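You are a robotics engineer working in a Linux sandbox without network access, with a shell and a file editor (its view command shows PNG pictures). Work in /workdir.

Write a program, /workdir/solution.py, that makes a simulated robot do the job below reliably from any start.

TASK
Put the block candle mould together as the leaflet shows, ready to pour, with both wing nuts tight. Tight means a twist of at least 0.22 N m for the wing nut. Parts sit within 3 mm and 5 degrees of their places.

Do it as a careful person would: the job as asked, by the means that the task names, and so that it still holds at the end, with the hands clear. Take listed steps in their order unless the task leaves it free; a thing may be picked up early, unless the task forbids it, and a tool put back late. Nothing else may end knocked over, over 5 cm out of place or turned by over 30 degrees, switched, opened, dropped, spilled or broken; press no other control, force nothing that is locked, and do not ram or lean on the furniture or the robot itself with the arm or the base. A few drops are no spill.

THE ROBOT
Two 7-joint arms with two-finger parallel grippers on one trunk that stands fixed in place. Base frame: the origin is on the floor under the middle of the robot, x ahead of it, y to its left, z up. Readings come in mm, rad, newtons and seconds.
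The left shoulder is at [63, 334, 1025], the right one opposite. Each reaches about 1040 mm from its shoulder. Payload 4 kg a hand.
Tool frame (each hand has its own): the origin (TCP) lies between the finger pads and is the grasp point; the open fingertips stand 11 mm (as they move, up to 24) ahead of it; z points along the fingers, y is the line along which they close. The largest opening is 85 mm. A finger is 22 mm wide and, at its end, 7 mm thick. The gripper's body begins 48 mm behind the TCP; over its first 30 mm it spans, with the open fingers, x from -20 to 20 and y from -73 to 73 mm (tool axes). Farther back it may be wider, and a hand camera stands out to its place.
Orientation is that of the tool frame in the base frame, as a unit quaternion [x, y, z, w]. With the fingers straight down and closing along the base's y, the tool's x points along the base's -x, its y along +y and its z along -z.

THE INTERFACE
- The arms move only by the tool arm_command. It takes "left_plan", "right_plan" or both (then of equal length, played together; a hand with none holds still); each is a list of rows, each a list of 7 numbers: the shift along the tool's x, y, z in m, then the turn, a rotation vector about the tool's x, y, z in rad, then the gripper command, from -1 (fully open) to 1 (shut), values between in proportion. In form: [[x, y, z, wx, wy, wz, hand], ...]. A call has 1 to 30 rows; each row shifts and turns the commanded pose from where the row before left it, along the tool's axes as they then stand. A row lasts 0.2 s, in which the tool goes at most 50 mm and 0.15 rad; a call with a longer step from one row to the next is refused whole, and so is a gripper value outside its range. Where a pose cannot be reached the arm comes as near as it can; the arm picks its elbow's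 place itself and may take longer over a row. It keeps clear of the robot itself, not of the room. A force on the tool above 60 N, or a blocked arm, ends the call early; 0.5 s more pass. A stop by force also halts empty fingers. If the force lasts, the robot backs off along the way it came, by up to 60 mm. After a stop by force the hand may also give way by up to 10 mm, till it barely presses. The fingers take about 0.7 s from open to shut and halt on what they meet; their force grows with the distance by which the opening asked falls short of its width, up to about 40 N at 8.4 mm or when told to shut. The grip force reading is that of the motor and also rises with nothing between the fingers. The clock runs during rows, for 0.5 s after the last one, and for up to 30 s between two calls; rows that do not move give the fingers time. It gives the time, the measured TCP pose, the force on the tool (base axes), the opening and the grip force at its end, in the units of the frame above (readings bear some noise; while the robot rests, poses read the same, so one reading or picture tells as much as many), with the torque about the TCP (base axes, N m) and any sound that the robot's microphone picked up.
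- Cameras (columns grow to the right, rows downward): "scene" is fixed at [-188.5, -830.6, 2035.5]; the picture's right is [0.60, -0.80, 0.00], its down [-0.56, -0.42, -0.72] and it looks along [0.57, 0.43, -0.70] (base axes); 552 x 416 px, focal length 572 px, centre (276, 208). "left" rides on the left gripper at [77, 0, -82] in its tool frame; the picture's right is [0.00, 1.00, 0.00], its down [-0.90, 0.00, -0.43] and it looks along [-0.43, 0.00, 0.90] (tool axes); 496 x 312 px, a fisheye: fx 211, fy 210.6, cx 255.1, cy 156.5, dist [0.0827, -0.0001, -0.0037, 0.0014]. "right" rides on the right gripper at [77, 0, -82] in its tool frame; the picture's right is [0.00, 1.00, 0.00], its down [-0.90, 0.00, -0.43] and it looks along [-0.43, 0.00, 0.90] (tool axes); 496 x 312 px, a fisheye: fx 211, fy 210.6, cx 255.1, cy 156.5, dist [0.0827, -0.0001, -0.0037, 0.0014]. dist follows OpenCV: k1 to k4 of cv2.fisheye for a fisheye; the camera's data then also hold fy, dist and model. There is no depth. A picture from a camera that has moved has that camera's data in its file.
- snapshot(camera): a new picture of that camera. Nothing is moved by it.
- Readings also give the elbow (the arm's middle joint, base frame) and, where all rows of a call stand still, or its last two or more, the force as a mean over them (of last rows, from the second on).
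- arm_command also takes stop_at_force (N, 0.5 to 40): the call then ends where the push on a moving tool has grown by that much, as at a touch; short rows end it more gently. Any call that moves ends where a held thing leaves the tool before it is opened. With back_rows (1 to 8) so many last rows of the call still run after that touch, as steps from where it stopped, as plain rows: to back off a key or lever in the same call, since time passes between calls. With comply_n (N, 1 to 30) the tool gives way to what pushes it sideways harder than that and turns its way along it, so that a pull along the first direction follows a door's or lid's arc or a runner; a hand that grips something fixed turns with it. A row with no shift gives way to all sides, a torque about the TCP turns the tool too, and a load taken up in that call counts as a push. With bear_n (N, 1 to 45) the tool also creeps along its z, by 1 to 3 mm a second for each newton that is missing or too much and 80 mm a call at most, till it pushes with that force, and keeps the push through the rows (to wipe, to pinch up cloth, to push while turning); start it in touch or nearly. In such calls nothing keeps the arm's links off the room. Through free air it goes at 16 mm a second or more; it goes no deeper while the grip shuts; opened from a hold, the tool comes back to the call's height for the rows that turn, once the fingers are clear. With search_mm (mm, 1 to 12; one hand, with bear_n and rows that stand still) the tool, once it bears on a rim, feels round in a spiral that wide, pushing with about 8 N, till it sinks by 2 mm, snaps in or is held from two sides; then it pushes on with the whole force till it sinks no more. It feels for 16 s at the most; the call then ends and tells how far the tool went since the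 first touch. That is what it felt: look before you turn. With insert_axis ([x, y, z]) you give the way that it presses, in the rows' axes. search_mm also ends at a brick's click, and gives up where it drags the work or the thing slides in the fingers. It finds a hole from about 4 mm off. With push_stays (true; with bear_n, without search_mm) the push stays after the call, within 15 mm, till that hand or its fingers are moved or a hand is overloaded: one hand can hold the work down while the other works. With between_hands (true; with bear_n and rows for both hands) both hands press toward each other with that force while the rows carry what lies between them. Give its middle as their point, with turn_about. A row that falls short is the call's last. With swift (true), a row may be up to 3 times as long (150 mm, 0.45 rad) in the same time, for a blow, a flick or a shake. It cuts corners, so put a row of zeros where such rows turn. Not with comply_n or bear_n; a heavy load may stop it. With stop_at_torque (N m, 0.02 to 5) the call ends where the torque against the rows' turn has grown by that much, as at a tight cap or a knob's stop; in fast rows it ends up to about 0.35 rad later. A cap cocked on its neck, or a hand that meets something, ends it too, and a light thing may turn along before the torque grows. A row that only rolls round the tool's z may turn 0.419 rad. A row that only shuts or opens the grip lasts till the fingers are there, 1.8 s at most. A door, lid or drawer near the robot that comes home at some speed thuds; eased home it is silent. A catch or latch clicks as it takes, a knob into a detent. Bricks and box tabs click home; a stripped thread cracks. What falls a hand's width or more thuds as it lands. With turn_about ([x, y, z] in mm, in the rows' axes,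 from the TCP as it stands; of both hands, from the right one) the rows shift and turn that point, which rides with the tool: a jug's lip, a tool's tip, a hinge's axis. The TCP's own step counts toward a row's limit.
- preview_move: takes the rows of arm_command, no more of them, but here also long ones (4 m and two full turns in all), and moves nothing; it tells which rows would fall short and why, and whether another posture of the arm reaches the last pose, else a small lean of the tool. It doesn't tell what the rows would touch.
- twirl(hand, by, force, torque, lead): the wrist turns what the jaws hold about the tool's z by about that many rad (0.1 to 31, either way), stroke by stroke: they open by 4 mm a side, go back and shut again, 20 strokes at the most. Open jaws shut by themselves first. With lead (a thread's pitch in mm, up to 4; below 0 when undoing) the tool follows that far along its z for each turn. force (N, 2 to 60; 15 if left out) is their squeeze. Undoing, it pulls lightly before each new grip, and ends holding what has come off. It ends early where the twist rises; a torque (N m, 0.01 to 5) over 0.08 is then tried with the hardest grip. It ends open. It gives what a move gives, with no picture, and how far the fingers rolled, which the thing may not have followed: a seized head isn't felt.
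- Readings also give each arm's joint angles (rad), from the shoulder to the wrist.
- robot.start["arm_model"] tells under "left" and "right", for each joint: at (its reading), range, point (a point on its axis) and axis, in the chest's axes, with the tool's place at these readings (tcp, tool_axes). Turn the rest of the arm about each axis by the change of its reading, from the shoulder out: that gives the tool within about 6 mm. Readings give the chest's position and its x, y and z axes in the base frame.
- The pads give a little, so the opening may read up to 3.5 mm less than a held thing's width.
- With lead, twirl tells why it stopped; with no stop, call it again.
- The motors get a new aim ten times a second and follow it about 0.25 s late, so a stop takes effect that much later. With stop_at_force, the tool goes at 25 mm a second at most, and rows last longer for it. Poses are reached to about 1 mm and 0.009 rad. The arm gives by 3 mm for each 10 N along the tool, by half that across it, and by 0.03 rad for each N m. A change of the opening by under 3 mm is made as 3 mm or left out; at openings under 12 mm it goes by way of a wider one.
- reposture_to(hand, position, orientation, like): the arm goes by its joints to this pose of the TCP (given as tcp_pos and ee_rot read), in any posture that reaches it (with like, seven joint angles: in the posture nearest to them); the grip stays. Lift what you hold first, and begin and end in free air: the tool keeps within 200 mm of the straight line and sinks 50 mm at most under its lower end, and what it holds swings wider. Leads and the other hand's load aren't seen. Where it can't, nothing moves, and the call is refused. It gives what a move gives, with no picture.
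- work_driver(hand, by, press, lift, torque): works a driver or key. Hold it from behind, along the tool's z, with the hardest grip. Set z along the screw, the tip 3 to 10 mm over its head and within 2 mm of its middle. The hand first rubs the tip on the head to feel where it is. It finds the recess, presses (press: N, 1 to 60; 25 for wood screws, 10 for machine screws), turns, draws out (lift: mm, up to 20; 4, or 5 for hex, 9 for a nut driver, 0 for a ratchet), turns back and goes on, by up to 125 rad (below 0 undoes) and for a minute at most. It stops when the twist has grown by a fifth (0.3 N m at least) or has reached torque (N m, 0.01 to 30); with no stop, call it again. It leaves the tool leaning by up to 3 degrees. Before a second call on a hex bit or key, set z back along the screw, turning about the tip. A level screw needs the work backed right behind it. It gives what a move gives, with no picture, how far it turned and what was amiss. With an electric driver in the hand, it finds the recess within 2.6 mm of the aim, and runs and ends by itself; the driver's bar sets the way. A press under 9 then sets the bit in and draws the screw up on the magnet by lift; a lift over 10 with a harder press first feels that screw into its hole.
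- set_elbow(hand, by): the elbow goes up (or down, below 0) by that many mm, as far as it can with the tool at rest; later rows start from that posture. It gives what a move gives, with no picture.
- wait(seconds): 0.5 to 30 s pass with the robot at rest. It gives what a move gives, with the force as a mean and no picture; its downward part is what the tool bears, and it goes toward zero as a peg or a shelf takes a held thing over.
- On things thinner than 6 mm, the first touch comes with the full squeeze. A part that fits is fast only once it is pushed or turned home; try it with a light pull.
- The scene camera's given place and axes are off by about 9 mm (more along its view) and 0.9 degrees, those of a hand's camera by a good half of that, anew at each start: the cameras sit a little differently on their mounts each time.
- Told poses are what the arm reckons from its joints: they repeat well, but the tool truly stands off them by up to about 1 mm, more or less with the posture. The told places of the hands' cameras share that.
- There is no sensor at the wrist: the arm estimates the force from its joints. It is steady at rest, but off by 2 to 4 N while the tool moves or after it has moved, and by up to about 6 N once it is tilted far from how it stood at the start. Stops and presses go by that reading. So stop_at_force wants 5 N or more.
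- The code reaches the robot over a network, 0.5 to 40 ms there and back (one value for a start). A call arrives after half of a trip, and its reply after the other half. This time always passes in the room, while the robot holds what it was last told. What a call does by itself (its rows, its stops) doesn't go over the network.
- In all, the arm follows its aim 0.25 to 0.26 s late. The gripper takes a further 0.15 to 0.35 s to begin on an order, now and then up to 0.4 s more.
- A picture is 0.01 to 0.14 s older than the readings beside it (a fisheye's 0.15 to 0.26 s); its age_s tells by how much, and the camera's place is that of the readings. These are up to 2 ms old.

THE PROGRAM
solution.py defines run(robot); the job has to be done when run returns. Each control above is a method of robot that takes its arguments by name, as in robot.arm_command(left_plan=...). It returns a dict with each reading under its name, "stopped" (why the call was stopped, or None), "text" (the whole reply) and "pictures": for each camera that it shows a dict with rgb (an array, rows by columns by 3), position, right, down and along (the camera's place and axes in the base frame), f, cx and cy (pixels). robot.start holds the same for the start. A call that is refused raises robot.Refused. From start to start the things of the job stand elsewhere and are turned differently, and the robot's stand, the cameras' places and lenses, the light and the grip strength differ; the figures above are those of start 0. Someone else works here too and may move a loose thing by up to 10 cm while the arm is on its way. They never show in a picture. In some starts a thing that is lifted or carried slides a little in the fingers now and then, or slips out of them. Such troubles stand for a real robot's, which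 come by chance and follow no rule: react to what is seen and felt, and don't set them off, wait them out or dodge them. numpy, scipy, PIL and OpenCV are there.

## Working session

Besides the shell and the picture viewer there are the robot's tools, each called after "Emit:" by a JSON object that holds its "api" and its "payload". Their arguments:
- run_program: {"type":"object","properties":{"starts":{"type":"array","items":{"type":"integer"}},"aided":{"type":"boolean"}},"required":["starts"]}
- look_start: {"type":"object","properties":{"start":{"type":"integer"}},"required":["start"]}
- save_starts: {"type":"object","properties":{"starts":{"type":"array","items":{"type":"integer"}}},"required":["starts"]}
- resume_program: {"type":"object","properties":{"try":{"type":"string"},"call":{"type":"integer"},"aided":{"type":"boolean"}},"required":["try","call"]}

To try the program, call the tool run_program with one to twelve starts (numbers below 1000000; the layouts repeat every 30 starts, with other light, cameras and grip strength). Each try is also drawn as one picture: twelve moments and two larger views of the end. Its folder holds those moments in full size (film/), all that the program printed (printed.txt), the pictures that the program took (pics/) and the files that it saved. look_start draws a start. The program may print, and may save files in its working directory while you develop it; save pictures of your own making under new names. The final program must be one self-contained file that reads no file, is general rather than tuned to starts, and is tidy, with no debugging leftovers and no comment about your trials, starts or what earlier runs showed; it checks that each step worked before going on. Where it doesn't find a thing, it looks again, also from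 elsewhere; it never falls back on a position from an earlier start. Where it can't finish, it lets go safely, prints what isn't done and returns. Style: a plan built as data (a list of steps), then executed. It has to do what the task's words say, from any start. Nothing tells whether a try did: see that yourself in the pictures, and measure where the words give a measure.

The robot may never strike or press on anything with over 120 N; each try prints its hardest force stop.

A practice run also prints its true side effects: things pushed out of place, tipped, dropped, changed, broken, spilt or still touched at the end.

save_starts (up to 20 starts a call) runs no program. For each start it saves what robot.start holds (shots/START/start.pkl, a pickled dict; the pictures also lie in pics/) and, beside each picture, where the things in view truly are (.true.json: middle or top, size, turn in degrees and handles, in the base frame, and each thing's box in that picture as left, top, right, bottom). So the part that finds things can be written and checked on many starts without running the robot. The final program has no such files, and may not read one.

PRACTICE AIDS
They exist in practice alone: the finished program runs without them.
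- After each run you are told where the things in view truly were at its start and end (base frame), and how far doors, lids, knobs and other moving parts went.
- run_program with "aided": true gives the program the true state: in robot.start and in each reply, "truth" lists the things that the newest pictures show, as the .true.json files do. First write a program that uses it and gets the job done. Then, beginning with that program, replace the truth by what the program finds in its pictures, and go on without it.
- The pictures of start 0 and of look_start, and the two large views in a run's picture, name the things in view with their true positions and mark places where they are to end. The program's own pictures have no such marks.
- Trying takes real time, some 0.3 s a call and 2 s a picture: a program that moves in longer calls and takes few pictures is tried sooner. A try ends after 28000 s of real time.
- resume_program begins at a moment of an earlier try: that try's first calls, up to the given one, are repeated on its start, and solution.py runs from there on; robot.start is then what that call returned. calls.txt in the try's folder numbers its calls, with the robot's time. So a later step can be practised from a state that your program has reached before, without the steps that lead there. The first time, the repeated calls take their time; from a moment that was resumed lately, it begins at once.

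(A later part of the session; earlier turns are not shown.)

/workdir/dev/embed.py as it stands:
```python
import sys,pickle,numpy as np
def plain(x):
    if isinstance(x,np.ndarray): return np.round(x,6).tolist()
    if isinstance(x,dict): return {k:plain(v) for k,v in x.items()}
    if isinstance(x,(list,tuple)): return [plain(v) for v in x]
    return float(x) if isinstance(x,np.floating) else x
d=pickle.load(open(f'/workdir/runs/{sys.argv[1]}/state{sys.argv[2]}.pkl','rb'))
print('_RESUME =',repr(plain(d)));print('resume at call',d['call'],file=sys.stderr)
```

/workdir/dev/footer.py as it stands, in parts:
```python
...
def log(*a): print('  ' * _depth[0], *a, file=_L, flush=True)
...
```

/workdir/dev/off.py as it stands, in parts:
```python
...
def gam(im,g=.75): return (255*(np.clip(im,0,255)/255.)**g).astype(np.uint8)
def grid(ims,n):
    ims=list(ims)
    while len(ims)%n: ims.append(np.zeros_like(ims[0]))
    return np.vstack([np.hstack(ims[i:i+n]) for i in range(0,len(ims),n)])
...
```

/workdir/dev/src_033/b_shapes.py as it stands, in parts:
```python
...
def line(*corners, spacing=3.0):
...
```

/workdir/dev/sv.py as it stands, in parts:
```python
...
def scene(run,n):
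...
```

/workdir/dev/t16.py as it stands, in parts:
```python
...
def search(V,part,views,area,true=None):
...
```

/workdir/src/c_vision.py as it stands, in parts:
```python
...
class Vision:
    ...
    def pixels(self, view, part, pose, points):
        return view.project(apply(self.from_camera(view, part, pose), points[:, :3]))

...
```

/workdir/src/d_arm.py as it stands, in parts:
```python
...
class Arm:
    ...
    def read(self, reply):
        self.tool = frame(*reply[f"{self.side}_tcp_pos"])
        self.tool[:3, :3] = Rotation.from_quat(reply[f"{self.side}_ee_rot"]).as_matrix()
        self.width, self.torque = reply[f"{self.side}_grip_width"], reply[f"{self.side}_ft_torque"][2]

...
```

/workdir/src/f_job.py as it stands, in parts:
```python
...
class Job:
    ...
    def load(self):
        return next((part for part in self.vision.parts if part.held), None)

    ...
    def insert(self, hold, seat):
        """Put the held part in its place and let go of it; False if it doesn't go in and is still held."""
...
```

```bash
cd /workdir && sed -n 330,610p src/f_job.py
```

```text
        self.travel(hover())
        view = self.arm.look()
        if not (self.sight_load(view, part.slides) and self.sight_base(view)):
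            return False
        self.travel(hover())
        if not self.descend(hover()):
            return False
        for _ in range(4):
            view = self.arm.look()
            if not (self.sight_load(view, part.slides[:1]) and self.sight_base(view)):
                return False
            error = difference(self.arm.tool, hover())
            if np.linalg.norm(error[:3]) < 2 and np.linalg.norm(error[3:]) < 1.5:
                return True
            self.arm.settle(hover())
        return False

    def touch_down(self, pose):
        """Lower the held part till it touches, as it should at some pose, and so learn how deep it hangs."""
        arm, part = self.arm, self.load()
        goal = pose @ np.linalg.inv(part.pose)
        arm.move(raised(goal, -4), stride=2, stop_at_force=6)
        sunk = (arm.tool - goal)[2, 3]
        part.pose = np.linalg.inv(arm.tool) @ raised(arm.tool, -sunk) @ part.pose
        if abs(sunk) > 4.5:
            raise Blocked("the part has to be taken anew")

    def lower(self, hold, seat, spots):
        """Lower the held part into its place, trying some spots round it if it is stopped short."""
        if seat.ledge:
            self.touch_down(self.base.pose @ hold.place @ frame(*seat.aside, seat.ledge))
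        arm, place, grasp = self.arm, self.base.pose @ hold.place, np.linalg.inv(hold.part.pose)
        goal, height = place @ grasp, seat.lead + 2
        if any(seat.aside):
            arm.move(place @ frame(*seat.aside, height) @ grasp, stride=4)
        for spot in spots:
            shifted = frame(*spot * seat.feel) @ goal
            arm.settle(raised(shifted, height))
            way = [raised(shifted, height - 15), goal] if seat.swings and height > 40 else [shifted]
            arm.move(*way[:-1], raised(way[-1], seat.short - 1.5), stride=2, stop_at_force=6)
            for wiggle in range(seat.wiggles + 1):
                if wiggle:
                    arm.wiggle()
                gap = (arm.tool - goal)[2, 3]
                if gap < seat.short + seat.snug:
                    return True
            height = gap + 3
            arm.move(raised(arm.tool, 3))
        return False

    def insert(self, hold, seat):
        """Put the held part in its place and let go of it; False if it doesn't go in and is still held."""
        for count in (1, 7, 7, 17):
            aimed = self.aim(hold, seat)
            try:
                done = aimed and self.lower(hold, seat, FEEL[:1 if seat.wiggles else count])
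            except Slipped:
                done = True      # it is left on its way in; the check that follows tells whether it sits
            if done:
                self.release(hold.grip.width + hold.grip.slack)
                return True
        return False

    def bring(self, parts, places, seat):
        """Take one of the parts to one of the places and leave it there; return the hold by which that went."""
        def onward(parts):
            ready = [part for part in parts if not (part.leans() and part.stands)]
            return best_hold(self.vision, ready, self.base.pose, places,
                             seat.lead - seat.short + 5, seat.short + seat.drops)

        for _ in range(3 * ATTEMPTS):
            with suppress(Slipped, Blocked):
                lost = self.let_go()
                if lost:
                    self.locate(lost)
                hold = onward(parts)
                if hold is None:
                    self.arm.grip(OPEN)
                    if not any([self.update(part, self.view_at(part.pose[:2, 3])) for part in parts]):
                        self.make_room(parts, onward)
                elif self.take(hold):
                    self.lift(hold)
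                    if self.insert(hold, seat):
                        return hold
        raise Trouble(f"the {parts[0].name} can't be brought to its place")

    def gap(self, hold, seat):
        """Look at a part that has been left on the mould, and tell how far any of it is from its place."""
        vision, base, part = self.vision, self.base, hold.part
        part.pose = base.pose @ hold.place
        self.rise()
        self.arm.grip(OPEN)
        views = self.side_views(part.pose[:2, 3])
        base.pose = vision.fit(base, views, base.pose, (1.5, 1.5, 0, 0, 0, 1))
        place = base.pose @ hold.place
        options = []
        for skews in filter(None, ([(0, 0, z / 2, 0, 0, 0) for z in range(40)], seat.skews)):
            pose = vision.sweep(part, views, place, place @ twist(skews))
            options.append(vision.fit(part, views, pose, (1, 1, 1, 1, 1, 2), pivot=part.middle(pose)))
        part.pose = max(options, key=lambda pose: vision.match(part, views, pose) - tilt(pose) / 400)
        if seat.period == ROUND:
            place = place @ frame(yaw=heading(part.pose) - heading(place))
        return part.shape.shift(part.pose, place) if vision.match(part, views, part.pose) > CONFIRMED else np.inf

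    def seated(self, hold, seat):
        """Take a part that has been left on the mould the rest of its way, and tell whether it then sits."""
        finished = False
        for _ in range(2 * ATTEMPTS):
            with suppress(Slipped, Blocked):
                self.let_go()
                gap = self.gap(hold, seat)
                if seat.finish is None or gap == np.inf or finished and gap < SEATED:
                    return gap < SEATED
                finished = seat.finish(self, hold)
        return False

    def put(self, name, seat):
        """Put a part of this name in a free place of its seat, and from then on treat it as a piece of the mould."""
        parts = [part for part in self.vision.parts if part.name == name]
        free = [place for place in seat.places if not any(np.allclose(place, taken) for taken in self.filled)]
        for _ in range(ATTEMPTS):
            hold = self.bring(parts, [place @ frame(yaw=turn) for place in free for turn in turns(seat.period)], seat)
            if self.seated(hold, seat):
                part, place = hold.part, hold.place
                self.filled.append(min(free, key=lambda option: np.abs(option - place).sum()))
                if seat.period == ROUND:
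                    place = place @ frame(yaw=heading(part.pose) - heading(self.base.pose @ place))
                self.base.shape = self.base.shape.joined(part.shape, place, seat.landmark)
                self.vision.parts.remove(part)
                return
            self.locate(hold.part)
        raise Trouble(f"the {name} doesn't stay in its place")

    def press(self, goal, opening):
        """Push down with the fingertips till the tool is at a pose, and tell whether it got there."""
        arm = self.arm
        arm.grip(opening)
        self.travel(goal)
        if self.descend(raised(goal, 18)):
            arm.settle(raised(goal, 18))
            for depth in (3, 4, 6, 8, 10, 12):
                if arm.move(raised(goal, -depth), stride=2, stop_at_force=40) or (arm.tool - goal)[2, 3] < 0:
                    break
        gap = (arm.tool - goal)[2, 3]
        arm.move(raised(arm.tool, 10), stride=3)
        self.rise()
        return -4 < gap < 1.8

    def press_seal(self, hold):
        """Push the seal home with a fingertip on each of two opposite corners; if it is cocked, only push it level."""
        seal, place = hold.part, self.base.pose @ hold.place
        pushers = [Grip(64, 12, 13, (0,), (50, 130, 230, 310))]
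        if tilt(seal.pose) > 8:
            place = raised(place, (seal.pose - place)[2, 3] + 2)
            pushers = [Grip(0, 12, 13, (0,), tuple(range(0, 360, 30)), at) for at in product((27, -27), (22, -22))]
        best = min((Hold(seal, pusher, 0, pusher.tool(yaw, 0)) for pusher in pushers for yaw in pusher.yaws),
                   key=lambda option: awkwardness(place @ option.tool) + cramp(self.vision, option, place, 0, 0)
                   - seal.pose[2, :2] @ option.grip.at)
        return self.press(place @ best.tool, best.grip.width)

    def press_half(self, hold):
        """Push a half home with shut fingers on the wall by which it was held."""
        return self.press(raised(self.base.pose @ hold.place @ hold.tool, hold.grip.top - hold.grip.low), 0)

    def tighten(self, hold):
        """Run a nut down its stud by half turns of the upright hand, and tell whether it has got tight."""
        arm, nut, place = self.arm, hold.part, self.base.pose @ hold.place
        hub = frame(*place[:3, 3]) @ Grip(14, 2, 10, ()).tool(0, 0)
        last = bearing(hub) - 90
        yaw = last + 10 + (heading(nut.pose) - last - 10) % 180
        height, stops = np.clip((nut.pose - place)[2, 3], 0, 6), 0

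        def at(yaw, height):
            return frame(*hub[:2, 3], hub[2, 3] + height) @ pointing(yaw, 0)

        arm.grip(44)
        self.travel(at(yaw, height))
        if not self.descend(at(yaw, height + 16)):
            return False
        arm.settle(at(yaw, height + 16))
        arm.move(at(yaw, height), stride=4, stop_at_force=8)
        for _ in range(24):
            arm.settle(at(yaw, height), tolerance=0.6)
            arm.grip(0)
            if abs(arm.width - 14) > 3:
                return False
            turn = yaw - last
            count = int(turn / (11 if height < 1.6 else 22)) + 1
            stopped = arm.play([[0, 0, turn / 360 / count, 0, 0, turn / count]] * count, stop_at_torque=NUT_TORQUE)
            reached = last + (tool_yaw(arm.tool) - last + 45) % 360 - 45
            height, stops = max(height - (yaw - reached) / 360, 0), (stops + 1) * stopped
            arm.grip(44)
            if stops == 2:
                return True
            yaw = reached + 180 * (reached < last + 40)
            arm.play([[0, 0, 0, 0, 0, (reached - yaw) / 8]] * 8)
        return False

    def draw_near(self):
        """Slide the base nearer by a rod if that is too far away to turn a nut on."""
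        base = self.base
        for _ in range(2 * ATTEMPTS):
            rods = {x: (base.pose @ (x, 0, 0, 1))[:2] - SHOULDER[:2] for x in (-ROD, ROD)}
            x, way = max(rods.items(), key=lambda rod: np.hypot(*rod[1]))
            excess = np.hypot(*way) - NUT_REACH
            if excess < 0:
                return
            options = [replace(hold, cost=hold.cost + cramp(self.vision, hold, base.pose, hold.grip.spare, 0))
                       for hold in holds(base) if hold.grip.at[0] == x and not hold.turn]
            hold = min(options, key=lambda option: option.cost, default=None)
            if hold is None or hold.cost == np.inf:
                break
            with suppress(Slipped, Blocked):
                if self.take(hold):
                    pull = frame(*-way * min(excess + 3, 25) / np.hypot(*way))
                    self.arm.move(pull @ self.arm.tool, stride=3, stop_at_force=35)
            self.let_go()
            self.locate(base)
        raise Trouble("the base stands too far away")

    def get_ready(self):
        self.left_arm.unfold(200, 650)
        self.arm.unfold(450, -330)

    def withdraw(self):
        self.let_go()
        self.travel(frame(450, -330, TABLE + 300) @ pointing(0, 0))


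# -------------------------------------------------------------------------- plan

SEAL = Seat((frame(z=16),), lead=17, short=17.5, finish=Job.press_seal, landmark=True,
            skews=tuple((0, 0, 1 + 0.55 * abs(pitch), 0, pitch, 0) for pitch in range(-20, 21) if abs(pitch) > 9))
HALF = Seat((frame(z=20), frame(z=20, yaw=180)), lead=12, period=360, aside=(8, 0), ledge=8.4, snug=6, feel=0.9,
            finish=Job.press_half)
WIDE_BAND = Seat((frame(z=48),), lead=34, snug=10, landmark=True)
NARROW_BAND = Seat((frame(z=82),), lead=28, snug=10, landmark=True)
BRIDGE = Seat((frame(z=110),), lead=23, period=360, snug=2.5, wiggles=4)
NUT = Seat((frame(-ROD, z=120), frame(ROD, z=120)), lead=13, period=ROUND, short=6, snug=5.5, feel=0.8,
           finish=Job.tighten, skews=tuple((0, 0, z / 2, 0, 0, spin) for z in range(40) for spin in range(-90, 90, 4)))
PIN = Seat((frame(z=23),), lead=97, period=ROUND, aside=(0, 5), snug=8, drops=7, feel=1.5, swings=True)
FUNNEL = Seat((frame(POUR, z=106),), lead=14, period=ROUND, snug=10, feel=2)

PLAN = [
    ("unfold the arms", Job.get_ready),
    ("find the parts", Job.survey),
    ("put the seal over the boss", Job.put, "seal", SEAL),
    ("stand the first half in the seal", Job.put, "half", HALF),
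    ("stand the second half in the seal", Job.put, "half", HALF),
    ("slide the wide band on", Job.put, "wide band", WIDE_BAND),
    ("slide the narrow band on", Job.put, "narrow band", NARROW_BAND),
    ("have the studs within reach", Job.draw_near),
    ("lay the bridge on the studs", Job.put, "bridge", BRIDGE),
    ("screw the first wing nut tight", Job.put, "nut", NUT),
    ("screw the second wing nut tight", Job.put, "nut", NUT),
    ("push the wick pin in", Job.put, "pin", PIN),
    ("set the funnel in", Job.put, "funnel", FUNNEL),
]


def run(robot):
    job = Job(robot)
    for index, (_, action, *arguments) in enumerate(PLAN):
        try:
            action(job, *arguments)
        except (Trouble, robot.Refused) as trouble:
            print(f"Stopped, as {trouble}. Not done:", "; ".join(step[0] for step in PLAN[index:]))
            break
    else:
        print("The mould is ready to pour.")
    try:
        job.withdraw()
    except (Trouble, robot.Refused) as trouble:
        print(f"The hand is not clear, as {trouble}.")
```

```bash
cd /workdir && cat dev/footer.py; cat lg2.sh sum.sh build.sh; ./lg2.sh 038_start57 11 | head -120
```

```text
# ------------------------------------------------------------------ development only
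import pickle, time, traceback, os
np.set_printoptions(suppress=True, precision=2, linewidth=250)
_L = open('log.txt', 'a'); _N = [0]; _J = [None]; _depth = [0]; _calls = [0]; _last = [{}]
def log(*a): print('  ' * _depth[0], *a, file=_L, flush=True)
def six(p): return np.r_[p[:3, 3], heading(p), tilt(p)]
def _wrap(cls, name, post=None):
    f = getattr(cls, name)
    def g(self, *a, **k):
        log(f'>{name}', *[x if isinstance(x, str) else x.name if isinstance(x, Part) else
            f'{x.part.name} w{x.grip.width} at{x.grip.at} lean{180 - tilt(x.tool):.0f} c{x.cost:.1f}' if isinstance(x, Hold) else '' for x in a], f'[call {_calls[0]} t{_last[0].get("clock")}]')
        _depth[0] += 1
        try:
            r = f(self, *a, **k)
            if post: post(self, r, *a)
            elif isinstance(r, (bool, np.bool_)): log('=', r)
            return r
        except Exception as e:
            log('!!', type(e).__name__, e); raise
        finally: _depth[0] -= 1
    setattr(cls, name, g)
def true_near(name, pose):
    key = {'wide band': 'wide', 'narrow band': 'narrow'}.get(name, name)
    c = [t for t in _last[0].get('truth_', []) if key in t['name'] and 'yaw' in t]
    if not c: return ''
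    t = min(c, key=lambda t: np.hypot(*(np.array(t['centre'][:2]) - (pose @ frame(14.25 * (name == 'half')))[:2, 3])))
    p = frame(*t['centre'][:2], t['foot_top_z'][0], t['yaw']) @ frame(-14.25 * (name == 'half'))
    return f'TRUE {six(p)[:4]} tilt {t["tilt"]}'
def _load(self, r, view, *a):
    p = self.load(); w = view.tool @ p.pose
    log('load', r, six(w), 'm%.2f' % self.vision.match(p, [view], p.pose), 'inhand', difference(np.eye(4), np.linalg.inv(p.pose))[:3], true_near(p.name, w))
_wrap(Job, 'sight_load', _load)
_wrap(Job, 'sight_base', lambda s, r, v: log('base', r, six(s.base.pose), 'm%.2f' % s.vision.match(s.base, [v], s.base.pose), true_near('base', s.base.pose)))
_wrap(Job, 'gap', lambda s, r, h, seat: log('gap %.1f' % r, difference(s.base.pose @ h.place, h.part.pose), six(h.part.pose), 'm%.2f' % _stat[0], true_near(h.part.name, h.part.pose)))
_stat = [0]; _mt = Vision.match
def _ma(self, *a):
    _stat[0] = _mt(self, *a); return _stat[0]
Vision.match = _ma
_wrap(Job, 'locate', lambda s, r, p, *a: log('at', six(p.pose), true_near(p.name, p.pose)))
_wrap(Job, 'survey', lambda s, r: log('mount', difference(CAMERA, s.vision.mount)))
_wrap(Job, 'take', lambda s, r, h: log('=', r, six(h.part.pose), 'w', s.arm.width, true_near(h.part.name, h.part.pose)))
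for _n in 'update set_down drag make_room aim lower insert put seated press press_seal press_half tighten draw_near withdraw'.split(): _wrap(Job, _n)
_lg = Job.let_go
def _letgo(self):
    if self.load(): log('>let_go', self.load().name, self.arm.loaded)
    return _lg(self)
Job.let_go = _letgo
_sf = Search.best
def _sfind(self, area):
    pose, m = _sf(self, area); p = self.part
    log('search', p.name, 'm%.2f' % m, np.round([(area[0] + area[1]) / 2, (area[2] + area[3]) / 2]), *([np.round(apply(pose, [p.shape.middle])[0], 1), 'tilt %.0f' % tilt(pose)] if m else []),
        [(t['centre'], t['tilt']) for t in _last[0].get('truth_', []) if p.name.split()[0] in t['name'] and 'yaw' in t])
    return pose, m
Search.best = _sfind
_td = Job.touch_down
def _touch(self, pose):
    a = self.load().pose
    try: _td(self, pose)
    finally:
        if self.load(): log('sunk %.1f' % (self.arm.tool @ (a - self.load().pose))[2, 3])
Job.touch_down = _touch
_at = [0]; _INJECT = []; _due = [None]; _lift = Job.lift; _rng = [None]
def _lifted(self, hold):
    _lift(self, hold); _due[0] = None
    if _rng[0] is None: _rng[0] = np.random.default_rng(int(abs(self.base.pose[0, 3]) * 1000))
    if str(_at[0]) in _INJECT:
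        _INJECT.remove(str(_at[0])); _due[0] = int(_rng[0].integers(6, 16))
Job.lift = _lifted
_wrap(Arm, 'reposture'); _wrap(Arm, 'wiggle', lambda s, r: log('z', s.tool[2, 3]))
_read, _play, _look, _match, _init = Arm.read, Arm.play, Arm.look, Vision.match, Job.__init__
def _rd(self, reply):
    _read(self, reply); t = _last[0].get('truth_', []); _last[0] = dict(reply, truth_=t)
Arm.read = _rd
def _pl(self, steps, **k):
    if _due[0] is not None and self.loaded:
        if len(steps) < _due[0] and not k: _due[0] -= len(steps)
        else:
            n, o, w, _due[0] = _due[0], self.opening, self.width, None
            if not k: _play(self, steps[:n])
            log('INJECT', _J[0].load().name, 'moved', np.round((self.tool @ _J[0].load().pose - _J[0].origin)[:3, 3]))
            self.loaded = 0
            for self.opening in (min(w + 12, 85), o):
                try: _play(self, [np.zeros(6)])
                except Slipped: pass
            raise Slipped('injected')
    try: return _play(self, steps, **k)
    finally:
        d = _last[0]; sound = [l for l in d['text'].split('\n') if 'sound' in l or 'hear' in l]
        if k and (d['stopped'] or len(steps) < 0 or 'stop_at_torque' in k) or d['stopped'] or sound:
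            log('play', k, np.round(self.tool[:3, 3], 1), 'yaw%.0f' % tool_yaw(self.tool), 'f', d['right_force'], 'T', self.torque, 'w', self.width, (d['stopped'] or '')[:40], sound, *(['SLIP', _J[0].load().name, 'moved', np.round((self.tool @ _J[0].load().pose - _J[0].origin)[:3, 3])] if _J[0] and _J[0].load() and 'left the' in (d['stopped'] or '') else []))
Arm.play = _pl
class _Robot:
    def __init__(s, r): s._r = r; s.start = r.start; s.Refused = r.Refused
    def __getattr__(s, n):
        def f(**k):
            _calls[0] += 1; d = getattr(s._r, n)(**k)
            if n == 'snapshot': _last[0]['truth_'] = d.get('truth') or []; s.pic = d
            return d
        return f
def _lk(self):
    v = _look(self); j = _J[0]; d = self.robot.pic; _N[0] += 1
    pickle.dump(dict(pic=d['pictures']['right'], p=v.tool[:3, 3], R=v.tool[:3, :3], w=self.width, truth=d.get('truth'),
                     mount=j.vision.mount, parts=[(p.name, p.pose, p.held, dict(edges=p.shape.edges, solids=p.shape.solids, tints=[t and t.__name__ for t in p.shape.tints])) for p in j.vision.parts]),
                open(f'v{_N[0]:03d}.pkl', 'wb'))
    log(f'view {_N[0]} call {_calls[0]}', np.round(v.tool[:3, 3], 1), 'j', np.round(_last[0]['right_joint angles'], 1))
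    return v
Arm.look = _lk
def _state(j):
    b = j.base.shape
    return dict(mount=j.vision.mount, parts=[(p.name, p.pose) for p in j.vision.parts], filled=j.filled, opening=j.arm.opening,
                shape=dict(edges=b.edges, solids=b.solids, inside=b.inside, outside=b.outside, contrast=b.contrast), paint=b.paint.__name__, tints=[t and t.__name__ for t in b.tints])
def _restore(j, d):
    K = kit(); parts = []
    for name, pose in d['parts']:
        p = [k for k in K if k.name == name][0]; K.remove(p); p.pose = None if pose is None else np.array(pose); parts.append(p)
    j.vision.parts = parts; j.base = parts[0]; j.vision.mount = np.array(d['mount'])
    j.filled = [np.array(v) for v in d['filled']]; j.arm.opening = d['opening']
    if 'shape' in d: j.base.shape = replace(j.base.shape, paint=globals()[d['paint']], tints=tuple(t and globals()[t] for t in d.get('tints', [None])), **{k: np.array(v) if k != 'contrast' else v for k, v in d['shape'].items()})
_RESUME = None; _EXP = None; _STOP = 99; _ONLY = None
def _in(self, robot):
    _init(self, robot); _J[0] = self
    if _RESUME: _restore(self, _RESUME); _calls[0] = _RESUME['call']
Job.__init__ = _in
def _step(i, f):
    def g(job, *a):
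        if _RESUME and i < _RESUME['step'] or i >= _STOP or _ONLY and i > 1 and i not in _ONLY: return
        pickle.dump(dict(_state(job), step=i, call=_calls[0]), open(f'state{i}.pkl', 'wb'))
        _at[0] = i; log(f'=== step {i} call {_calls[0]} t{_last[0].get("clock")}')
        if _EXP:
            _EXP(job); raise SystemExit
        try: f(job, *a)
        except Trouble as e:
            if not _ONLY or i < 2: raise
            print('FAILED', i, e); log('FAILED', i, e); job.let_go()
    return g
PLAN0 = PLAN
PLAN = [(s[0], _step(i, getattr(Job, s[1].__name__)), *[replace(a, finish=getattr(Job, a.finish.__name__)) if isinstance(a, Seat) and a.finish else a for a in s[2:]]) for i, s in enumerate(PLAN)]
def tru(job, *names):
    job.arm.look()
    for t in _last[0].get('truth_', []):
        if any(n in t['name'] for n in names) and 'yaw' in t: log('TRUE', t['name'], t['centre'], t['yaw'], 'tilt', t['tilt'], t['foot_top_z'])
    log('tool', np.round(job.arm.tool[:3, 3], 1), 'f', _last[0]['right_force'], 'w', job.arm.width)
_run = run
def run(robot):
    try: _run(_Robot(robot))
    except SystemExit: pass
    except Exception: log(traceback.format_exc()); print(traceback.format_exc()[-600:])
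#!/bin/bash
# lg2.sh RUN STEP [skip] [lines]: compact log with view numbers folded
sed -n "/=== step ${2:-2} /,\$p" /workdir/runs/$1/log.txt | sed "s/  */ /g; s/ j \[.*//; s/\[ /[/g; s/\. / /g; s/\.\]/]/g; s/stopped in row//; s/(right hand): //; s/{'stop_at_force': /F/; s/{'stop_at_torque': /Q/; s/ \[\]\$//; s/ \[call [0-9]* t[0-9.]*\]//; s/the force//; s/ f \[[^]]*\] T [-0-9.]*//" | grep -v '>sight\|>update\|>insert\|^ base True\|^ play Q.*w 1[34].[0-9]$\|^ = \(True\|False\)$' | awk '/^ view/{v=v" v"$2; next}{print (v?v:"") $0; v=""}' | cut -c1-190 | tail -n +${3:-1} | head -${4:-80}
#!/bin/bash
# sum.sh RUN [lines]: the recovery events of each start
for d in /workdir/runs/$1*; do echo "--- ${d##*_}"; grep -h 'INJECT\|SLIP\|search \|make_room\|>drag\|FAILED\|Blocked\|Traceback' $d/log.txt | uniq | sed 's/  */ /g; s/\[call.*//; s/play {.*SLIP/SLIP/; s/\[ /[/g; s/\.0//g; s/\. / /g; s/\.\]/]/g; s/ \[[-0-9]* [-0-9]*\] / /; s/, / /g; s/\[(\[/T[/g; s/)\]$//' | cut -c1-110 | head -${2:-14}; done
#!/bin/bash
# ./build.sh [debug [RUN STEP [experiment.py]]]   (env STOP=n: skip steps from n on)
cd /workdir; cat src/[a-y]_*.py > solution.py
[ "$1" = debug ] && cat dev/footer.py >> solution.py
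[ -n "$2" ] && python3 dev/embed.py $2 $3 >> solution.py
[ -n "$4" ] && cat $4 >> solution.py
[ -n "$STOP" ] && echo "_STOP = $STOP" >> solution.py
[ -n "$ONLY" ] && echo "_ONLY = [$ONLY]" >> solution.py
[ -n "$INJECT" ] && echo "_INJECT += '$INJECT'.split(',')" >> solution.py
python3 -m py_compile solution.py && wc -l solution.py
 === step 11 call 476 t735.4
 >put pin
 >take pin w11 at(0, 0) lean15 c2.5
 v67 >locate pin
 at [745.27 -452.48 912 0 0 ] TRUE [746 -452 912 -104] tilt 1
 v68 = True [745.34 -452.77 912 0 0 ] w 10.8 TRUE [746 -452 912 -104] tilt 1
 >aim pin w11 at(0, 0) lean15 c2.5
 INJECT pin moved [-60 43 143]
 !! Slipped injected
 !! Slipped injected
 >let_go pin 0
 >locate pin
 v69 v70 v71 v72 v73 v74 search pin m0.44 [611 -265] [627.9 -283.3 1039.5] tilt 167 [([615.0, -398.0, 914.0], 99)]
 v75 v76 v77 search pin m0.86 [569 -385] [615.7 -398 912.2] tilt 98 [([615.0, -398.0, 914.0], 99)]
 at [669.81 -412.25 919.97 165.23 97.93] TRUE [615 -398 900 75] tilt 99
 v78 >locate pin
 at [667.93 -410.95 919.97 165.33 97.93] TRUE [615 -398 900 75] tilt 99
 >make_room
 >take pin w11 at(0, 0) lean98 c2.4
 v79 >locate pin
 at [669.14 -412.63 919.97 164.71 97.93] TRUE [615 -398 900 75] tilt 99
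 v80 = True [668.91 -412.13 919.97 165.39 97.93] w 10.8 TRUE [615 -398 900 75] tilt 99
 >set_down
 >locate pin
 v81 v82 v83 v84 v85 v86 search pin m0.95 [607 -78] [641.9 -94 903.7] tilt 87 [([641.0, -94.0, 904.0], 88)]
 at [691.11 -121.58 901.12 -29.24 87.38] TRUE [641 -94 895 60] tilt 88
 >take pin w11 at(0, 0) lean27 c10.8
 v87 >locate pin
 at [689.78 -122.18 901.12 -29.85 87.38] TRUE [641 -94 895 60] tilt 88
 v88 = True [690.23 -122.26 901.12 -29.22 87.38] w 10.8 TRUE [641 -94 895 60] tilt 88
 >aim pin w11 at(0, 0) lean27 c10.8
 v89 load True [629.95 -211.06 1055.09 -93.26 4.13] m0.74 inhand [16.84 0.69 120.79] TRUE [627 -218 1055 -17] tilt 2
 v90 load True [626.9 -220.13 1029.47 -92.46 0.15] m0.73 inhand [17.3 0.83 121.09] TRUE [626 -224 1029 -16] tilt 4
 >lower pin w11 at(0, 0) lean27 c10.8
 play F6} [621.7 -237 1141.1] yaw-92 w 10.8  5 
 >aim pin w11 at(0, 0) lean27 c10.8
 v91 load True [625.42 -219.15 1054.35 -92.11 0.19] m0.76 inhand [17.62 1.05 121.17] TRUE [625 -224 1054 -16] tilt 4
 v92 load True [625.96 -220.92 1030.6 -92.17 0.06] m0.88 inhand [17.26 1.2 121.01] TRUE [626 -225 1030 -16] tilt 4
 >lower pin w11 at(0, 0) lean27 c10.8
 play F6} [623.9 -239.5 1073.9] yaw-91 w 10.8  8 
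 play F6} [623.5 -234.2 1071.5] yaw-91 w 10.8  5 
 play F6} [624 -238.4 1065.5] yaw-92 w 10.8  8 
 play F6} [621.1 -236.6 1068 ] yaw-91 w 10.8  4 
 play F6} [620.7 -239.6 1062.9] yaw-92 w 10.8  8 
 play F6} [621.7 -241.4 1058.4] yaw-91 w 10.8  6 
 play F6} [623.4 -239.7 1062 ] yaw-91 w 10.8  4 
 >aim pin w11 at(0, 0) lean27 c10.8
 v93 load True [625.99 -220.39 1053.93 -92.3 0.16] m0.62 inhand [17.44 1.49 120.97] TRUE [625 -227 1054 -13] tilt 7
 v94 load True [627.1 -220.03 1030.44 -92.76 0.32] m0.70 inhand [17.55 1.62 120.77] TRUE [626 -227 1030 -13] tilt 7
 >lower pin w11 at(0, 0) lean27 c10.8
 play F6} [623.9 -239.5 1063 ] yaw-91 w 10.8  14 the forc
 play F6} [624.6 -238 1066.1] yaw-91 w 10.8  4 
 play F6} [623.7 -236.2 1068.5] yaw-91 w 10.8  4 
 play F6} [622.6 -237.1 1067.3] yaw-91 w 10.8  6 
 play F6} [621.6 -238.3 1064.8] yaw-91 w 10.8  6 
 play F6} [622.6 -240.8 1059.3] yaw-91 w 10.8  6 
 play F6} [623.2 -239.2 1062.3] yaw-91 w 10.8  4 
 >aim pin w11 at(0, 0) lean27 c10.8
 v95 load True [626.61 -210.74 1056.24 -92.19 4.39] m0.77 inhand [16.49 0.91 121.28] TRUE [627 -227 1056 -13] tilt 8
 v96 load True [626.31 -220.7 1029.25 -92.32 0.14] m0.83 inhand [15.94 0.89 121.71] TRUE [626 -232 1031 -13] tilt 13
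 >lower pin w11 at(0, 0) lean27 c10.8
 play F6} [622.3 -235.3 1138.6] yaw-92 w 10.8  7 
 play F6} [623.4 -236.2 1138.5] yaw-91 w 10.8  5 
 play F6} [623 -234 1137.8] yaw-92 w 10.8  5 
 play F6} [621.9 -234.3 1137.3] yaw-92 w 10.8  5 
 play F6} [619.5 -236.2 1136.6] yaw-91 w 10.8  6 
 play F6} [621.5 -236.9 1135.4] yaw-91 w 10.8  6 
 play F6} [622.6 -236.6 1134.4] yaw-91 w 10.8  5 
 play F6} [625.3 -235.3 1133.3] yaw-92 w 10.8  6 
 play F6} [624.5 -234.4 1133.2] yaw-91 w 10.8  5 
 play F6} [623.7 -232.2 1131.7] yaw-91 w 10.8  6 
 play F6} [621.3 -232.2 1130.6] yaw-92 w 10.8  6 
 play F6} [619.3 -233.4 1128.8] yaw-92 w 10.8  6 
 play F6} [618.9 -235.4 1128.2] yaw-91 w 10.8  6 
 play F6} [619.1 -237.2 1129.1] yaw-92 w 10.8  5 
 play F6} [620.7 -238 1129.8] yaw-91 w 10.8  5 
 play F6} [622.3 -237.3 1129.4] yaw-92 w 10.8  6 
 play F6} [624.9 -236.7 1129.6] yaw-92 w 10.8  5 
 >let_go pin 10.8
 >set_down
```

```bash
cd /workdir && cat dev/sv.py | head -60; ./lg2.sh 038_start57 11 80 60
```

```text
"""show saved views with overlays: sv.py run n1 n2 ... [-p names] [-f zoom] [-s w,h] [-raw]"""
import sys;sys.path.insert(0,'/workdir/dev')
from off import *
def scene(run,n):
    v=loadview(f'/workdir/runs/{run}/v{int(n):03d}.pkl');K=kit();parts=[]
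    for name,pose,held,sh in v.d['parts']:
        p=[k for k in K if k.name==name][0];K.remove(p);p.pose,p.held=pose,held
        tints=tuple(t and globals()[t] for t in sh['tints']) if 'tints' in sh else p.shape.tints
        if 'tints' not in sh and name=='base':
            left=[q[0] for q in v.d['parts']]
            for st in PLAN[2:]:
                if len(st)>2 and len(tints)<len(sh['solids']): tints+=[k for k in kit() if k.name==st[2]][0].shape.tints
        if 'tints' in sh or name!='pin': p.shape=replace(p.shape,edges=sh['edges'],solids=sh['solids'],tints=tints[:len(sh['solids'])])
        parts.append(p)
    V=Vision(parts);V.mount=v.d['mount'];return V,v
if __name__=='__main__':
    a=sys.argv[1:];opt={}
    for k in ('-p','-f','-s','-c','-n'):
        if k in a: i=a.index(k);opt[k]=a[i+1];del a[i:i+2]
    raw='-raw' in a;a=[x for x in a if x!='-raw'];ims=[];run=a[0]
    for n in a[1:]:
        if '_' in n: run=n;continue
        V,v=scene(run,n);f=float(opt.get('-f',1));size=eval(opt.get('-s','496,312'))
        items=[(p,p.pose) for nm in opt.get('-p','').split(',') if nm for p in V.parts if p.name.startswith(nm) and p.pose is not None]
        items.sort(key=lambda i:(not i[0].held,np.hypot(*(i[1]-v.tool)[:2,3])))
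        c=eval(opt['-c']) if '-c' in opt else None
        if items and c is None:
            px=V.pixels(v,*items[0],items[0][0].shape.edges);c=(px.min(0)+px.max(0))/2
        ims.append(draw(V,v,[] if raw else items,f,size,c if c is not None else (248,156),f'{run[-6:]}:{n}'))
    cv2.imwrite('/workdir/view/a.png',grid(ims,int(opt.get('-n',max(1,int(1500//ims[0].shape[1]))))))
 >set_down
 >locate pin
 v97 v98 v99 v100 v101 v102 search pin m0.92 [610 -81] [642.9 -98 904.2] tilt 87 [([643.0, -98.0, 904.0], 88)]
 at [691.27 -127.02 900.78 -31 86.55] TRUE [643 -98 895 58] tilt 88
 >take pin w11 at(0, 0) lean57 c9.6
 v103 >locate pin
 at [691.14 -127.24 900.78 -31.27 86.55] TRUE [643 -98 895 58] tilt 88
 v104 = True [691.15 -127.7 900.78 -31.11 86.55] w 10.8 TRUE [643 -98 895 58] tilt 88
 >aim pin w11 at(0, 0) lean57 c9.6
 >reposture
 !! Blocked the arm can't get where it has to go
 !! Blocked the arm can't get where it has to go
 !! Blocked the arm can't get where it has to go
 >let_go pin 10.8
 >set_down
 >locate pin
 v105 v106 v107 v108 v109 v110 search pin m0.93 [595 -72] [643.1 -97.7 903.5] tilt 87 [([643.0, -98.0, 904.0], 88)]
 at [691.36 -127.05 900.79 -31.29 87.3 ] TRUE [643 -98 895 58] tilt 88
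 >take pin w11 at(0, 0) lean37 c10.9
 v111 >locate pin
 at [690.76 -126.76 900.79 -31.19 87.3 ] TRUE [643 -98 895 58] tilt 88
 v112 = True [690.66 -126.59 900.79 -31.02 87.3 ] w 10.8 TRUE [643 -98 895 58] tilt 88
 >aim pin w11 at(0, 0) lean37 c10.9
 v113 load True [627.05 -216.42 1054.96 -91.45 1.5 ] m0.82 inhand [19.94 0.01 119.67] TRUE [627 -220 1055 -12] tilt 1
 v114 load True [625.86 -218.66 1030.47 -92 0.29] m0.77 inhand [20.31 -0.07 119.7 ] TRUE [626 -221 1031 -13] tilt 2
 >lower pin w11 at(0, 0) lean37 c10.9
 play F6} [621.1 -240.7 1139.4] yaw-92 w 10.8  5 
 >aim pin w11 at(0, 0) lean37 c10.9
 v115 load True [626.75 -219.78 1054.7 -92.11 0.23] m0.89 inhand [20.51 0.02 119.77] TRUE [626 -223 1055 -13] tilt 2
 v116 load True [626.6 -220.36 1030.59 -92.53 0.16] m0.80 inhand [20.54 0 119.76] TRUE [626 -223 1031 -13] tilt 2
 >lower pin w11 at(0, 0) lean37 c10.9
 play F6} [620.8 -240.9 1139.4] yaw-93 w 10.8  5 
 play F6} [622.2 -241 1139.4] yaw-93 w 10.8  6 
 play F6} [621.5 -238.9 1139.2] yaw-93 w 10.8  5 
 play F6} [620.1 -239.4 1139.4] yaw-92 w 10.8  5 
 play F6} [618.8 -240.3 1139.3] yaw-93 w 10.8  6 
 play F6} [621 -242 1061.1] yaw-93 w 10.8  16 the forc
 play F6} [621.8 -244 1056.8] yaw-93 w 10.8  7 
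 >aim pin w11 at(0, 0) lean37 c10.9
 v117 load True [628.32 -219.21 1056.3 -92.36 0.24] m0.74 inhand [20.81 -0.64 119.25] TRUE [628 -226 1056 -14] tilt 7
 v118 load True [624.22 -220.65 1029.71 -91.81 0.43] m0.83 inhand [20.77 -0.74 119.21] TRUE [625 -228 1030 -13] tilt 7
 >lower pin w11 at(0, 0) lean37 c10.9
 play F6} [620.1 -242.9 1059.1] yaw-93 w 10.8  15 the forc
 play F6} [621.4 -241.4 1061.9] yaw-93 w 10.8  4 
 play F6} [620.2 -240.6 1063.2] yaw-93 w 10.8  4 
 play F6} [619 -241.6 1061.9] yaw-93 w 10.8  6 
 play F6} [618.1 -243 1057.9] yaw-93 w 10.8  6 
 play F6} [620.2 -245.5 1050.5] yaw-93 w 10.8  8 
 play F6} [621 -244.3 1054 ] yaw-93 w 10.8  3 
 >aim pin w11 at(0, 0) lean37 c10.9
 v119 load True [625.01 -219.45 1054.6 -92.28 0.08] m0.82 inhand [20.98 -0.31 119.12] TRUE [625 -226 1055 -13] tilt 5
 v120 load True [626.45 -221.11 1030.46 -92.7 0.33] m0.81 inhand [20.97 -0.32 119.13] TRUE [626 -228 1030 -14] tilt 6
 >lower pin w11 at(0, 0) lean37 c10.9
 play F6} [622 -244 1054.5] yaw-93 w 10.8  17 the forc
 play F6} [621.8 -242.5 1058 ] yaw-93 w 10.8  4 
 play F6} [621.1 -241 1061.5] yaw-93 w 10.8  4 
 play F6} [619.8 -240.3 1062.3] yaw-93 w 10.8  5 
 play F6} [619.1 -243.7 1054.6] yaw-93 w 10.8  8 
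 play F6} [620.4 -243.5 1054.2] yaw-93 w 10.8  5 
 play F6} [621.2 -243 1056.3] yaw-93 w 10.8  5 
```

```bash
cd /workdir && ./lg2.sh 038_start45 11 1 60
```

```text
 === step 11 call 523 t843.7
 >put pin
 >take pin w11 at(0, 0) lean10 c1.4
 v86 >locate pin
 at [688.89 -398.45 912 -0 0 ] TRUE [691 -398 912 -73] tilt 1
 v87 = True [689.17 -398.61 912 -0 0 ] w 10.8 TRUE [691 -398 912 -73] tilt 1
 >aim pin w11 at(0, 0) lean10 c1.4
 INJECT pin moved [-20 4 143]
 !! Slipped injected
 !! Slipped injected
 >let_go pin 0
 >locate pin
 v88 v89 v90 v91 v92 v93 search pin m0.76 [581 -520] [591.8 -507.5 915.6] tilt 95 [([593.0, -507.0, 921.0], 98)]
 at [617.76 -457.59 920.81 -117.47 95.28] TRUE [593 -507 906 -24] tilt 98
 >take pin w11 at(0, 0) lean35 c13.6
 v94 >locate pin
 at [615.97 -454.71 920.81 -117.04 95.28] TRUE [593 -507 906 -24] tilt 98
 v95 = True [617.14 -455.08 920.81 -117.19 95.28] w 10.8 TRUE [593 -507 906 -24] tilt 98
 >aim pin w11 at(0, 0) lean35 c13.6
 >reposture
 !! Blocked the arm can't get where it has to go
 !! Blocked the arm can't get where it has to go
 !! Blocked the arm can't get where it has to go
 >let_go pin 10.8
 >set_down
 >locate pin
 v96 v97 v98 v99 v100 v101 search pin m0.73 [569 -547] [590.6 -506.3 920.7] tilt 96 [([592.0, -507.0, 921.0], 98)]
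 at [617.79 -457.13 926.83 -118.96 96.26] TRUE [592 -507 907 -27] tilt 98
 >take pin w11 at(0, 0) lean36 c13.4
 v102 >locate pin
 at [618.08 -456.93 926.83 -119.13 96.26] TRUE [592 -507 907 -27] tilt 98
 v103 = True [617.39 -457.04 926.83 -118.71 96.26] w 10.3 TRUE [592 -507 907 -27] tilt 98
 >aim pin w11 at(0, 0) lean36 c13.4
 >reposture
 !! Blocked the arm can't get where it has to go
 !! Blocked the arm can't get where it has to go
 !! Blocked the arm can't get where it has to go
 >let_go pin 10.3
 >set_down
 >locate pin
 v104 v105 v106 v107 v108 v109 search pin m0.77 [568 -548] [592.6 -507 917.8] tilt 94 [([593.0, -508.0, 921.0], 98)]
 at [622.12 -458.97 921.59 -121.58 93.87] TRUE [593 -508 907 -30] tilt 98
 >take pin w11 at(0, 0) lean34 c12.4
 v110 >locate pin
 at [621.41 -458.14 921.59 -121.84 93.87] TRUE [593 -508 907 -30] tilt 98
 v111 = True [620.56 -458.73 921.59 -121.08 93.87] w 10.8 TRUE [593 -508 907 -30] tilt 98
 >aim pin w11 at(0, 0) lean34 c12.4
 >reposture
 !! Blocked the arm can't get where it has to go
 !! Blocked the arm can't get where it has to go
 !! Blocked the arm can't get where it has to go
 >let_go pin 10.8
 >set_down
 >locate pin
 v112 v113 v114 v115 v116 v117 search pin m0.79 [565 -549] [592.2 -507.7 918.4] tilt 96 [([593.0, -508.0, 921.0], 98)]
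 at [623.03 -460.69 924.31 -123.26 96.05] TRUE [593 -508 907 -32] tilt 98
 >take pin w11 at(0, 0) lean36 c13.2
 v118 >locate pin
 at [623.6 -460.52 924.31 -123.14 96.05] TRUE [593 -508 907 -32] tilt 98
 v119 = True [624.36 -461.26 924.31 -123.86 96.05] w 10.8 TRUE [593 -508 907 -32] tilt 98
```

```bash
cd /workdir && python3 dev/sv.py 038_start57 90 96 116 118 -p pin -f 3 -s 120,200 -n 4 && cp view/a.png view/b.png && python3 dev/sv.py 038_start57 90 96 116 118 -p pin -f 3 -s 120,200 -n 4 -raw && python3 -c "
import cv2,numpy as np
cv2.imwrite('view/a.png',np.vstack([cv2.imread('view/b.png'),cv2.imread('view/a.png')]))"
```

```text
(no output)
```

View /workdir/view/a.png

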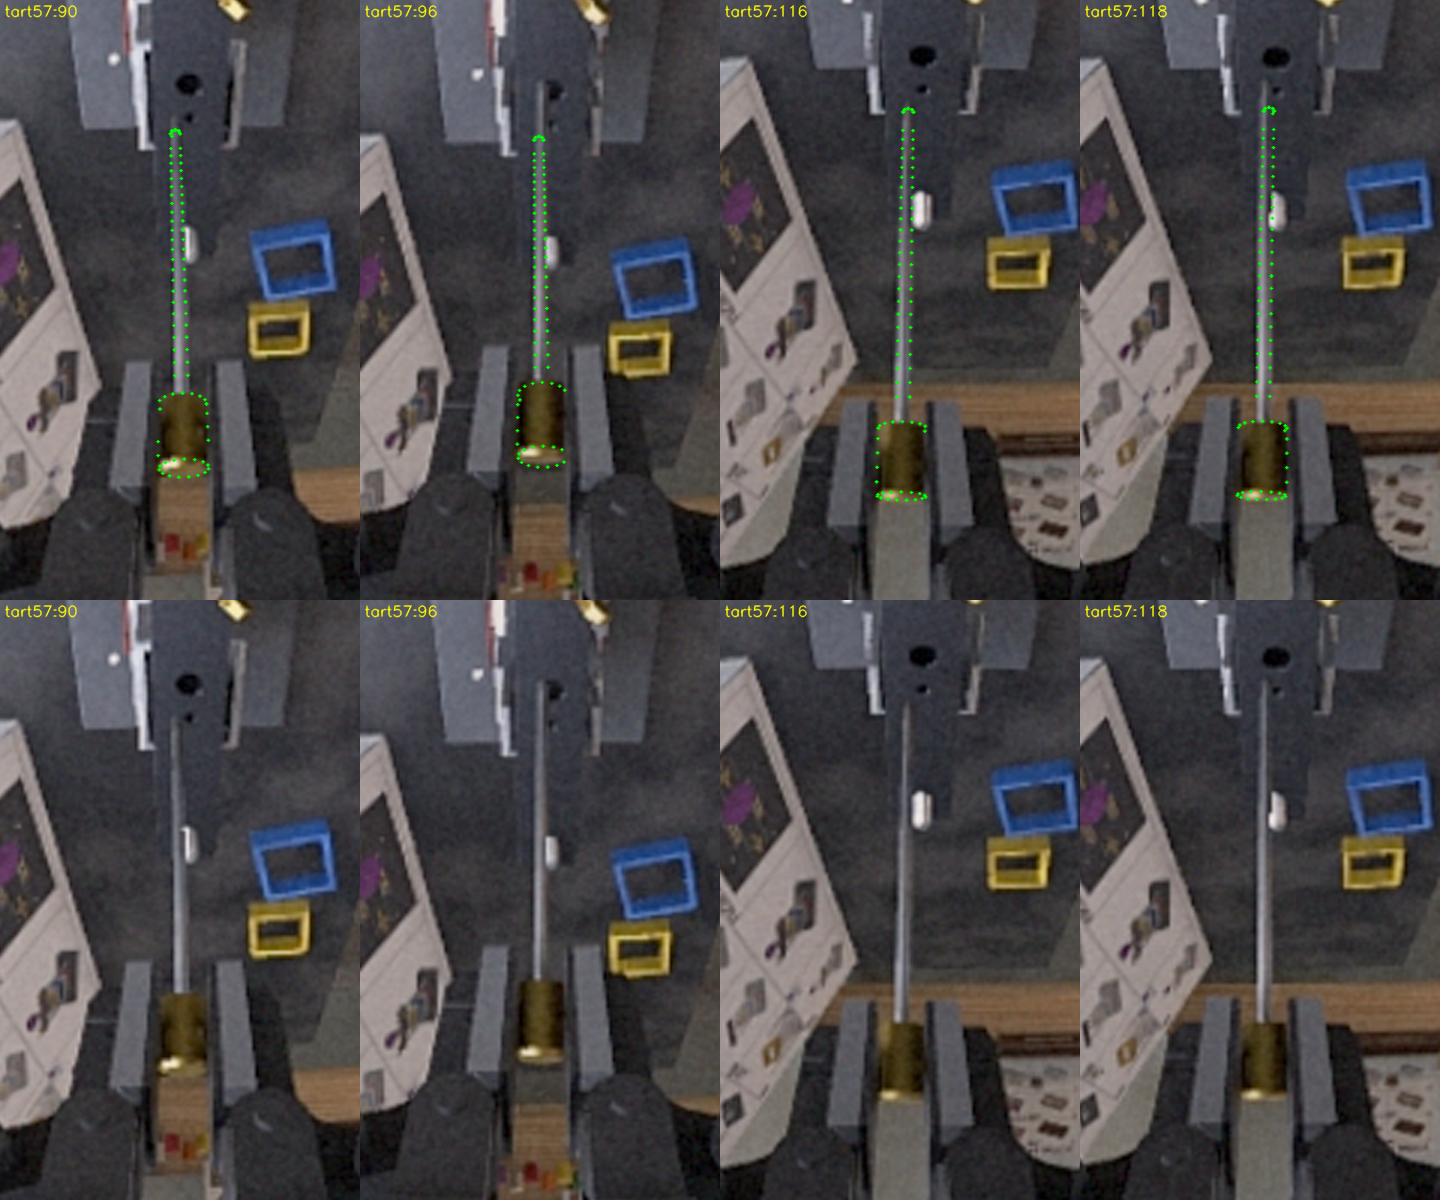

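```bash
cd /workdir && cat dev/off.py | head -50; ls runs | sed 's/_start.*//' | uniq -c | tail -15; cat > dev/t32.py <<'E'
"""list views with a held pin"""
import sys,glob,re,pickle
out=[]
for f in sorted(glob.glob('/workdir/runs/0[23]*/log.txt')):
    run=f.split('/')[-2];L=open(f).read().split('\n');pin=False;last=None
    for l in L:
        if '>aim' in l: pin='pin' in l
        m=re.search(r'view (\d+) ',l)
        if m:last=int(m.group(1))
        if pin and l.strip().startswith('load') : out.append((run,last,'TRUE' in l))
print(len(out),sum(o[2] for o in out),len({o[0] for o in out}))
pickle.dump(out,open('/workdir/dev/pinviews.pkl','wb'))
E
python3 dev/t32.py
```

```text
"""offline access to the program's modules"""
import glob,pickle,sys,types,numpy as np,cv2
np.set_printoptions(suppress=True,precision=2,linewidth=200)
code=''.join(open(f).read() for f in sorted(glob.glob('/workdir/src/[a-y]_*.py')))
S=types.ModuleType('sol');sys.modules['sol']=S;exec(compile(code,'sol','exec'),S.__dict__)
globals().update({k:v for k,v in S.__dict__.items() if not k.startswith('__')})
def loadview(f):
    d=pickle.load(open(f,'rb'));T=np.eye(4);T[:3,:3]=d['R'];T[:3,3]=d['p'];v=View(d['pic'],T,d['w']);v.truth=d.get('truth');v.name=f;v.d=d;return v
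def gam(im,g=.75): return (255*(np.clip(im,0,255)/255.)**g).astype(np.uint8)
def grid(ims,n):
    ims=list(ims)
    while len(ims)%n: ims.append(np.zeros_like(ims[0]))
    return np.vstack([np.hstack(ims[i:i+n]) for i in range(0,len(ims),n)])
def draw(V,v,items,f=4,size=(100,100),centre=None,txt=''):
    """items: (part,pose) pairs"""
    im=gam(cv2.resize(v.image[...,::-1],None,fx=f,fy=f,interpolation=cv2.INTER_CUBIC));c=None
    for k,(part,pose) in enumerate(items):
        P,n=V.visible_edges(v,part,pose);uv=v.project(apply(V.from_camera(v,part,pose),P))
        if c is None: a=v.project(apply(V.from_camera(v,part,pose),part.shape.edges[:,:3]));c=(a.min(0)+a.max(0))/2
        for p in uv: cv2.circle(im,tuple(np.int32(np.round(((p+.5)*f-.5)*16))),18,[(0,255,0),(0,0,255),(255,0,255),(255,255,0)][k%4],-1,cv2.LINE_AA,4)
    if centre is not None: c=centre
    x=int(np.clip(c[0]-size[0]/2,0,496-size[0]));y=int(np.clip(c[1]-size[1]/2,0,312-size[1]))
    im=im[int(y*f):int(y*f)+int(size[1]*f),int(x*f):int(x*f)+int(size[0]*f)].copy();cv2.putText(im,txt,(4,16),0,.5,(0,255,255),1,cv2.LINE_AA);return im

def tpose(t):
    n=t['name'];P=frame(t['centre'][0],t['centre'][1],t['foot_top_z'][0],t['yaw'])
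    if 'half' in n: P=P@frame(-14.25)
    if 'leaflet' in n: P=P@frame(0,-96)
    return P
def truths(views):
    T={}
    for v in views:
        for t in v.truth:
            if 'yaw' not in t: continue
            L=T.setdefault(t['name'],[])
            if not any(np.hypot(*(np.array(t['centre'][:2])-u['centre'][:2]))<15 for u in L): L.append(t)
    return T
def err(part,pose,T,name):
    ds=[difference(tpose(t),pose) for t in T[name]];d=min(ds,key=lambda d:np.hypot(*d[:2]))
    if part.shape.period: 
        t=T[name][int(np.argmin([np.hypot(*d[:2]) for d in ds]))];a=wrapped(heading(pose)-t['yaw'],part.shape.period)
    else: a=0
    return np.r_[d[:3],a]
      6 024
     10 025
     12 026
      1 027
      1 028
     10 029
     12 030
     10 031
      8 032
      1 033
     12 034
      1 035
      1 036
      1 037
      8 038
188 188 45
```

```bash
cd /workdir && cat > dev/t33.py <<'E'
"""profiles along the held pin's shaft"""
import sys;sys.path.insert(0,'/workdir/dev')
from sv import *
L=pickle.load(open('/workdir/dev/pinviews.pkl','rb'))
seen={};ims=[]
for run,n,_ in L: seen.setdefault(run,[]).append(n)
sel=[(r,ns[1]) for r,ns in seen.items() if len(ns)>1 and r[:3]>='029']
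for run,n in sel:
    try: V,v=scene(run,n)
    except Exception as e: continue
    p=[q for q in V.parts if q.held][0]
    tip=V.pixels(v,p,p.pose,np.array([[0,0,0.]]))[0]
    im=gam(cv2.resize(v.image[...,::-1],None,fx=4,fy=4,interpolation=cv2.INTER_CUBIC),.6)
    c=np.int32((tip+.5)*4);cv2.line(im,(c[0]-50,c[1]),(c[0]-25,c[1]),(0,255,0),1)
    im=cv2.copyMakeBorder(im,200,200,200,200,0);c+=200
    im=im[c[1]-90:c[1]+150,c[0]-60:c[0]+60].copy();cv2.putText(im,f'{run[1:3]}_{run[9:]}:{n}',(2,12),0,.45,(0,255,255),1);ims.append(im)
print(len(ims));cv2.imwrite('/workdir/view/a.png',grid(ims[:48],12))
E
python3 dev/t33.py
```

```text
35
```

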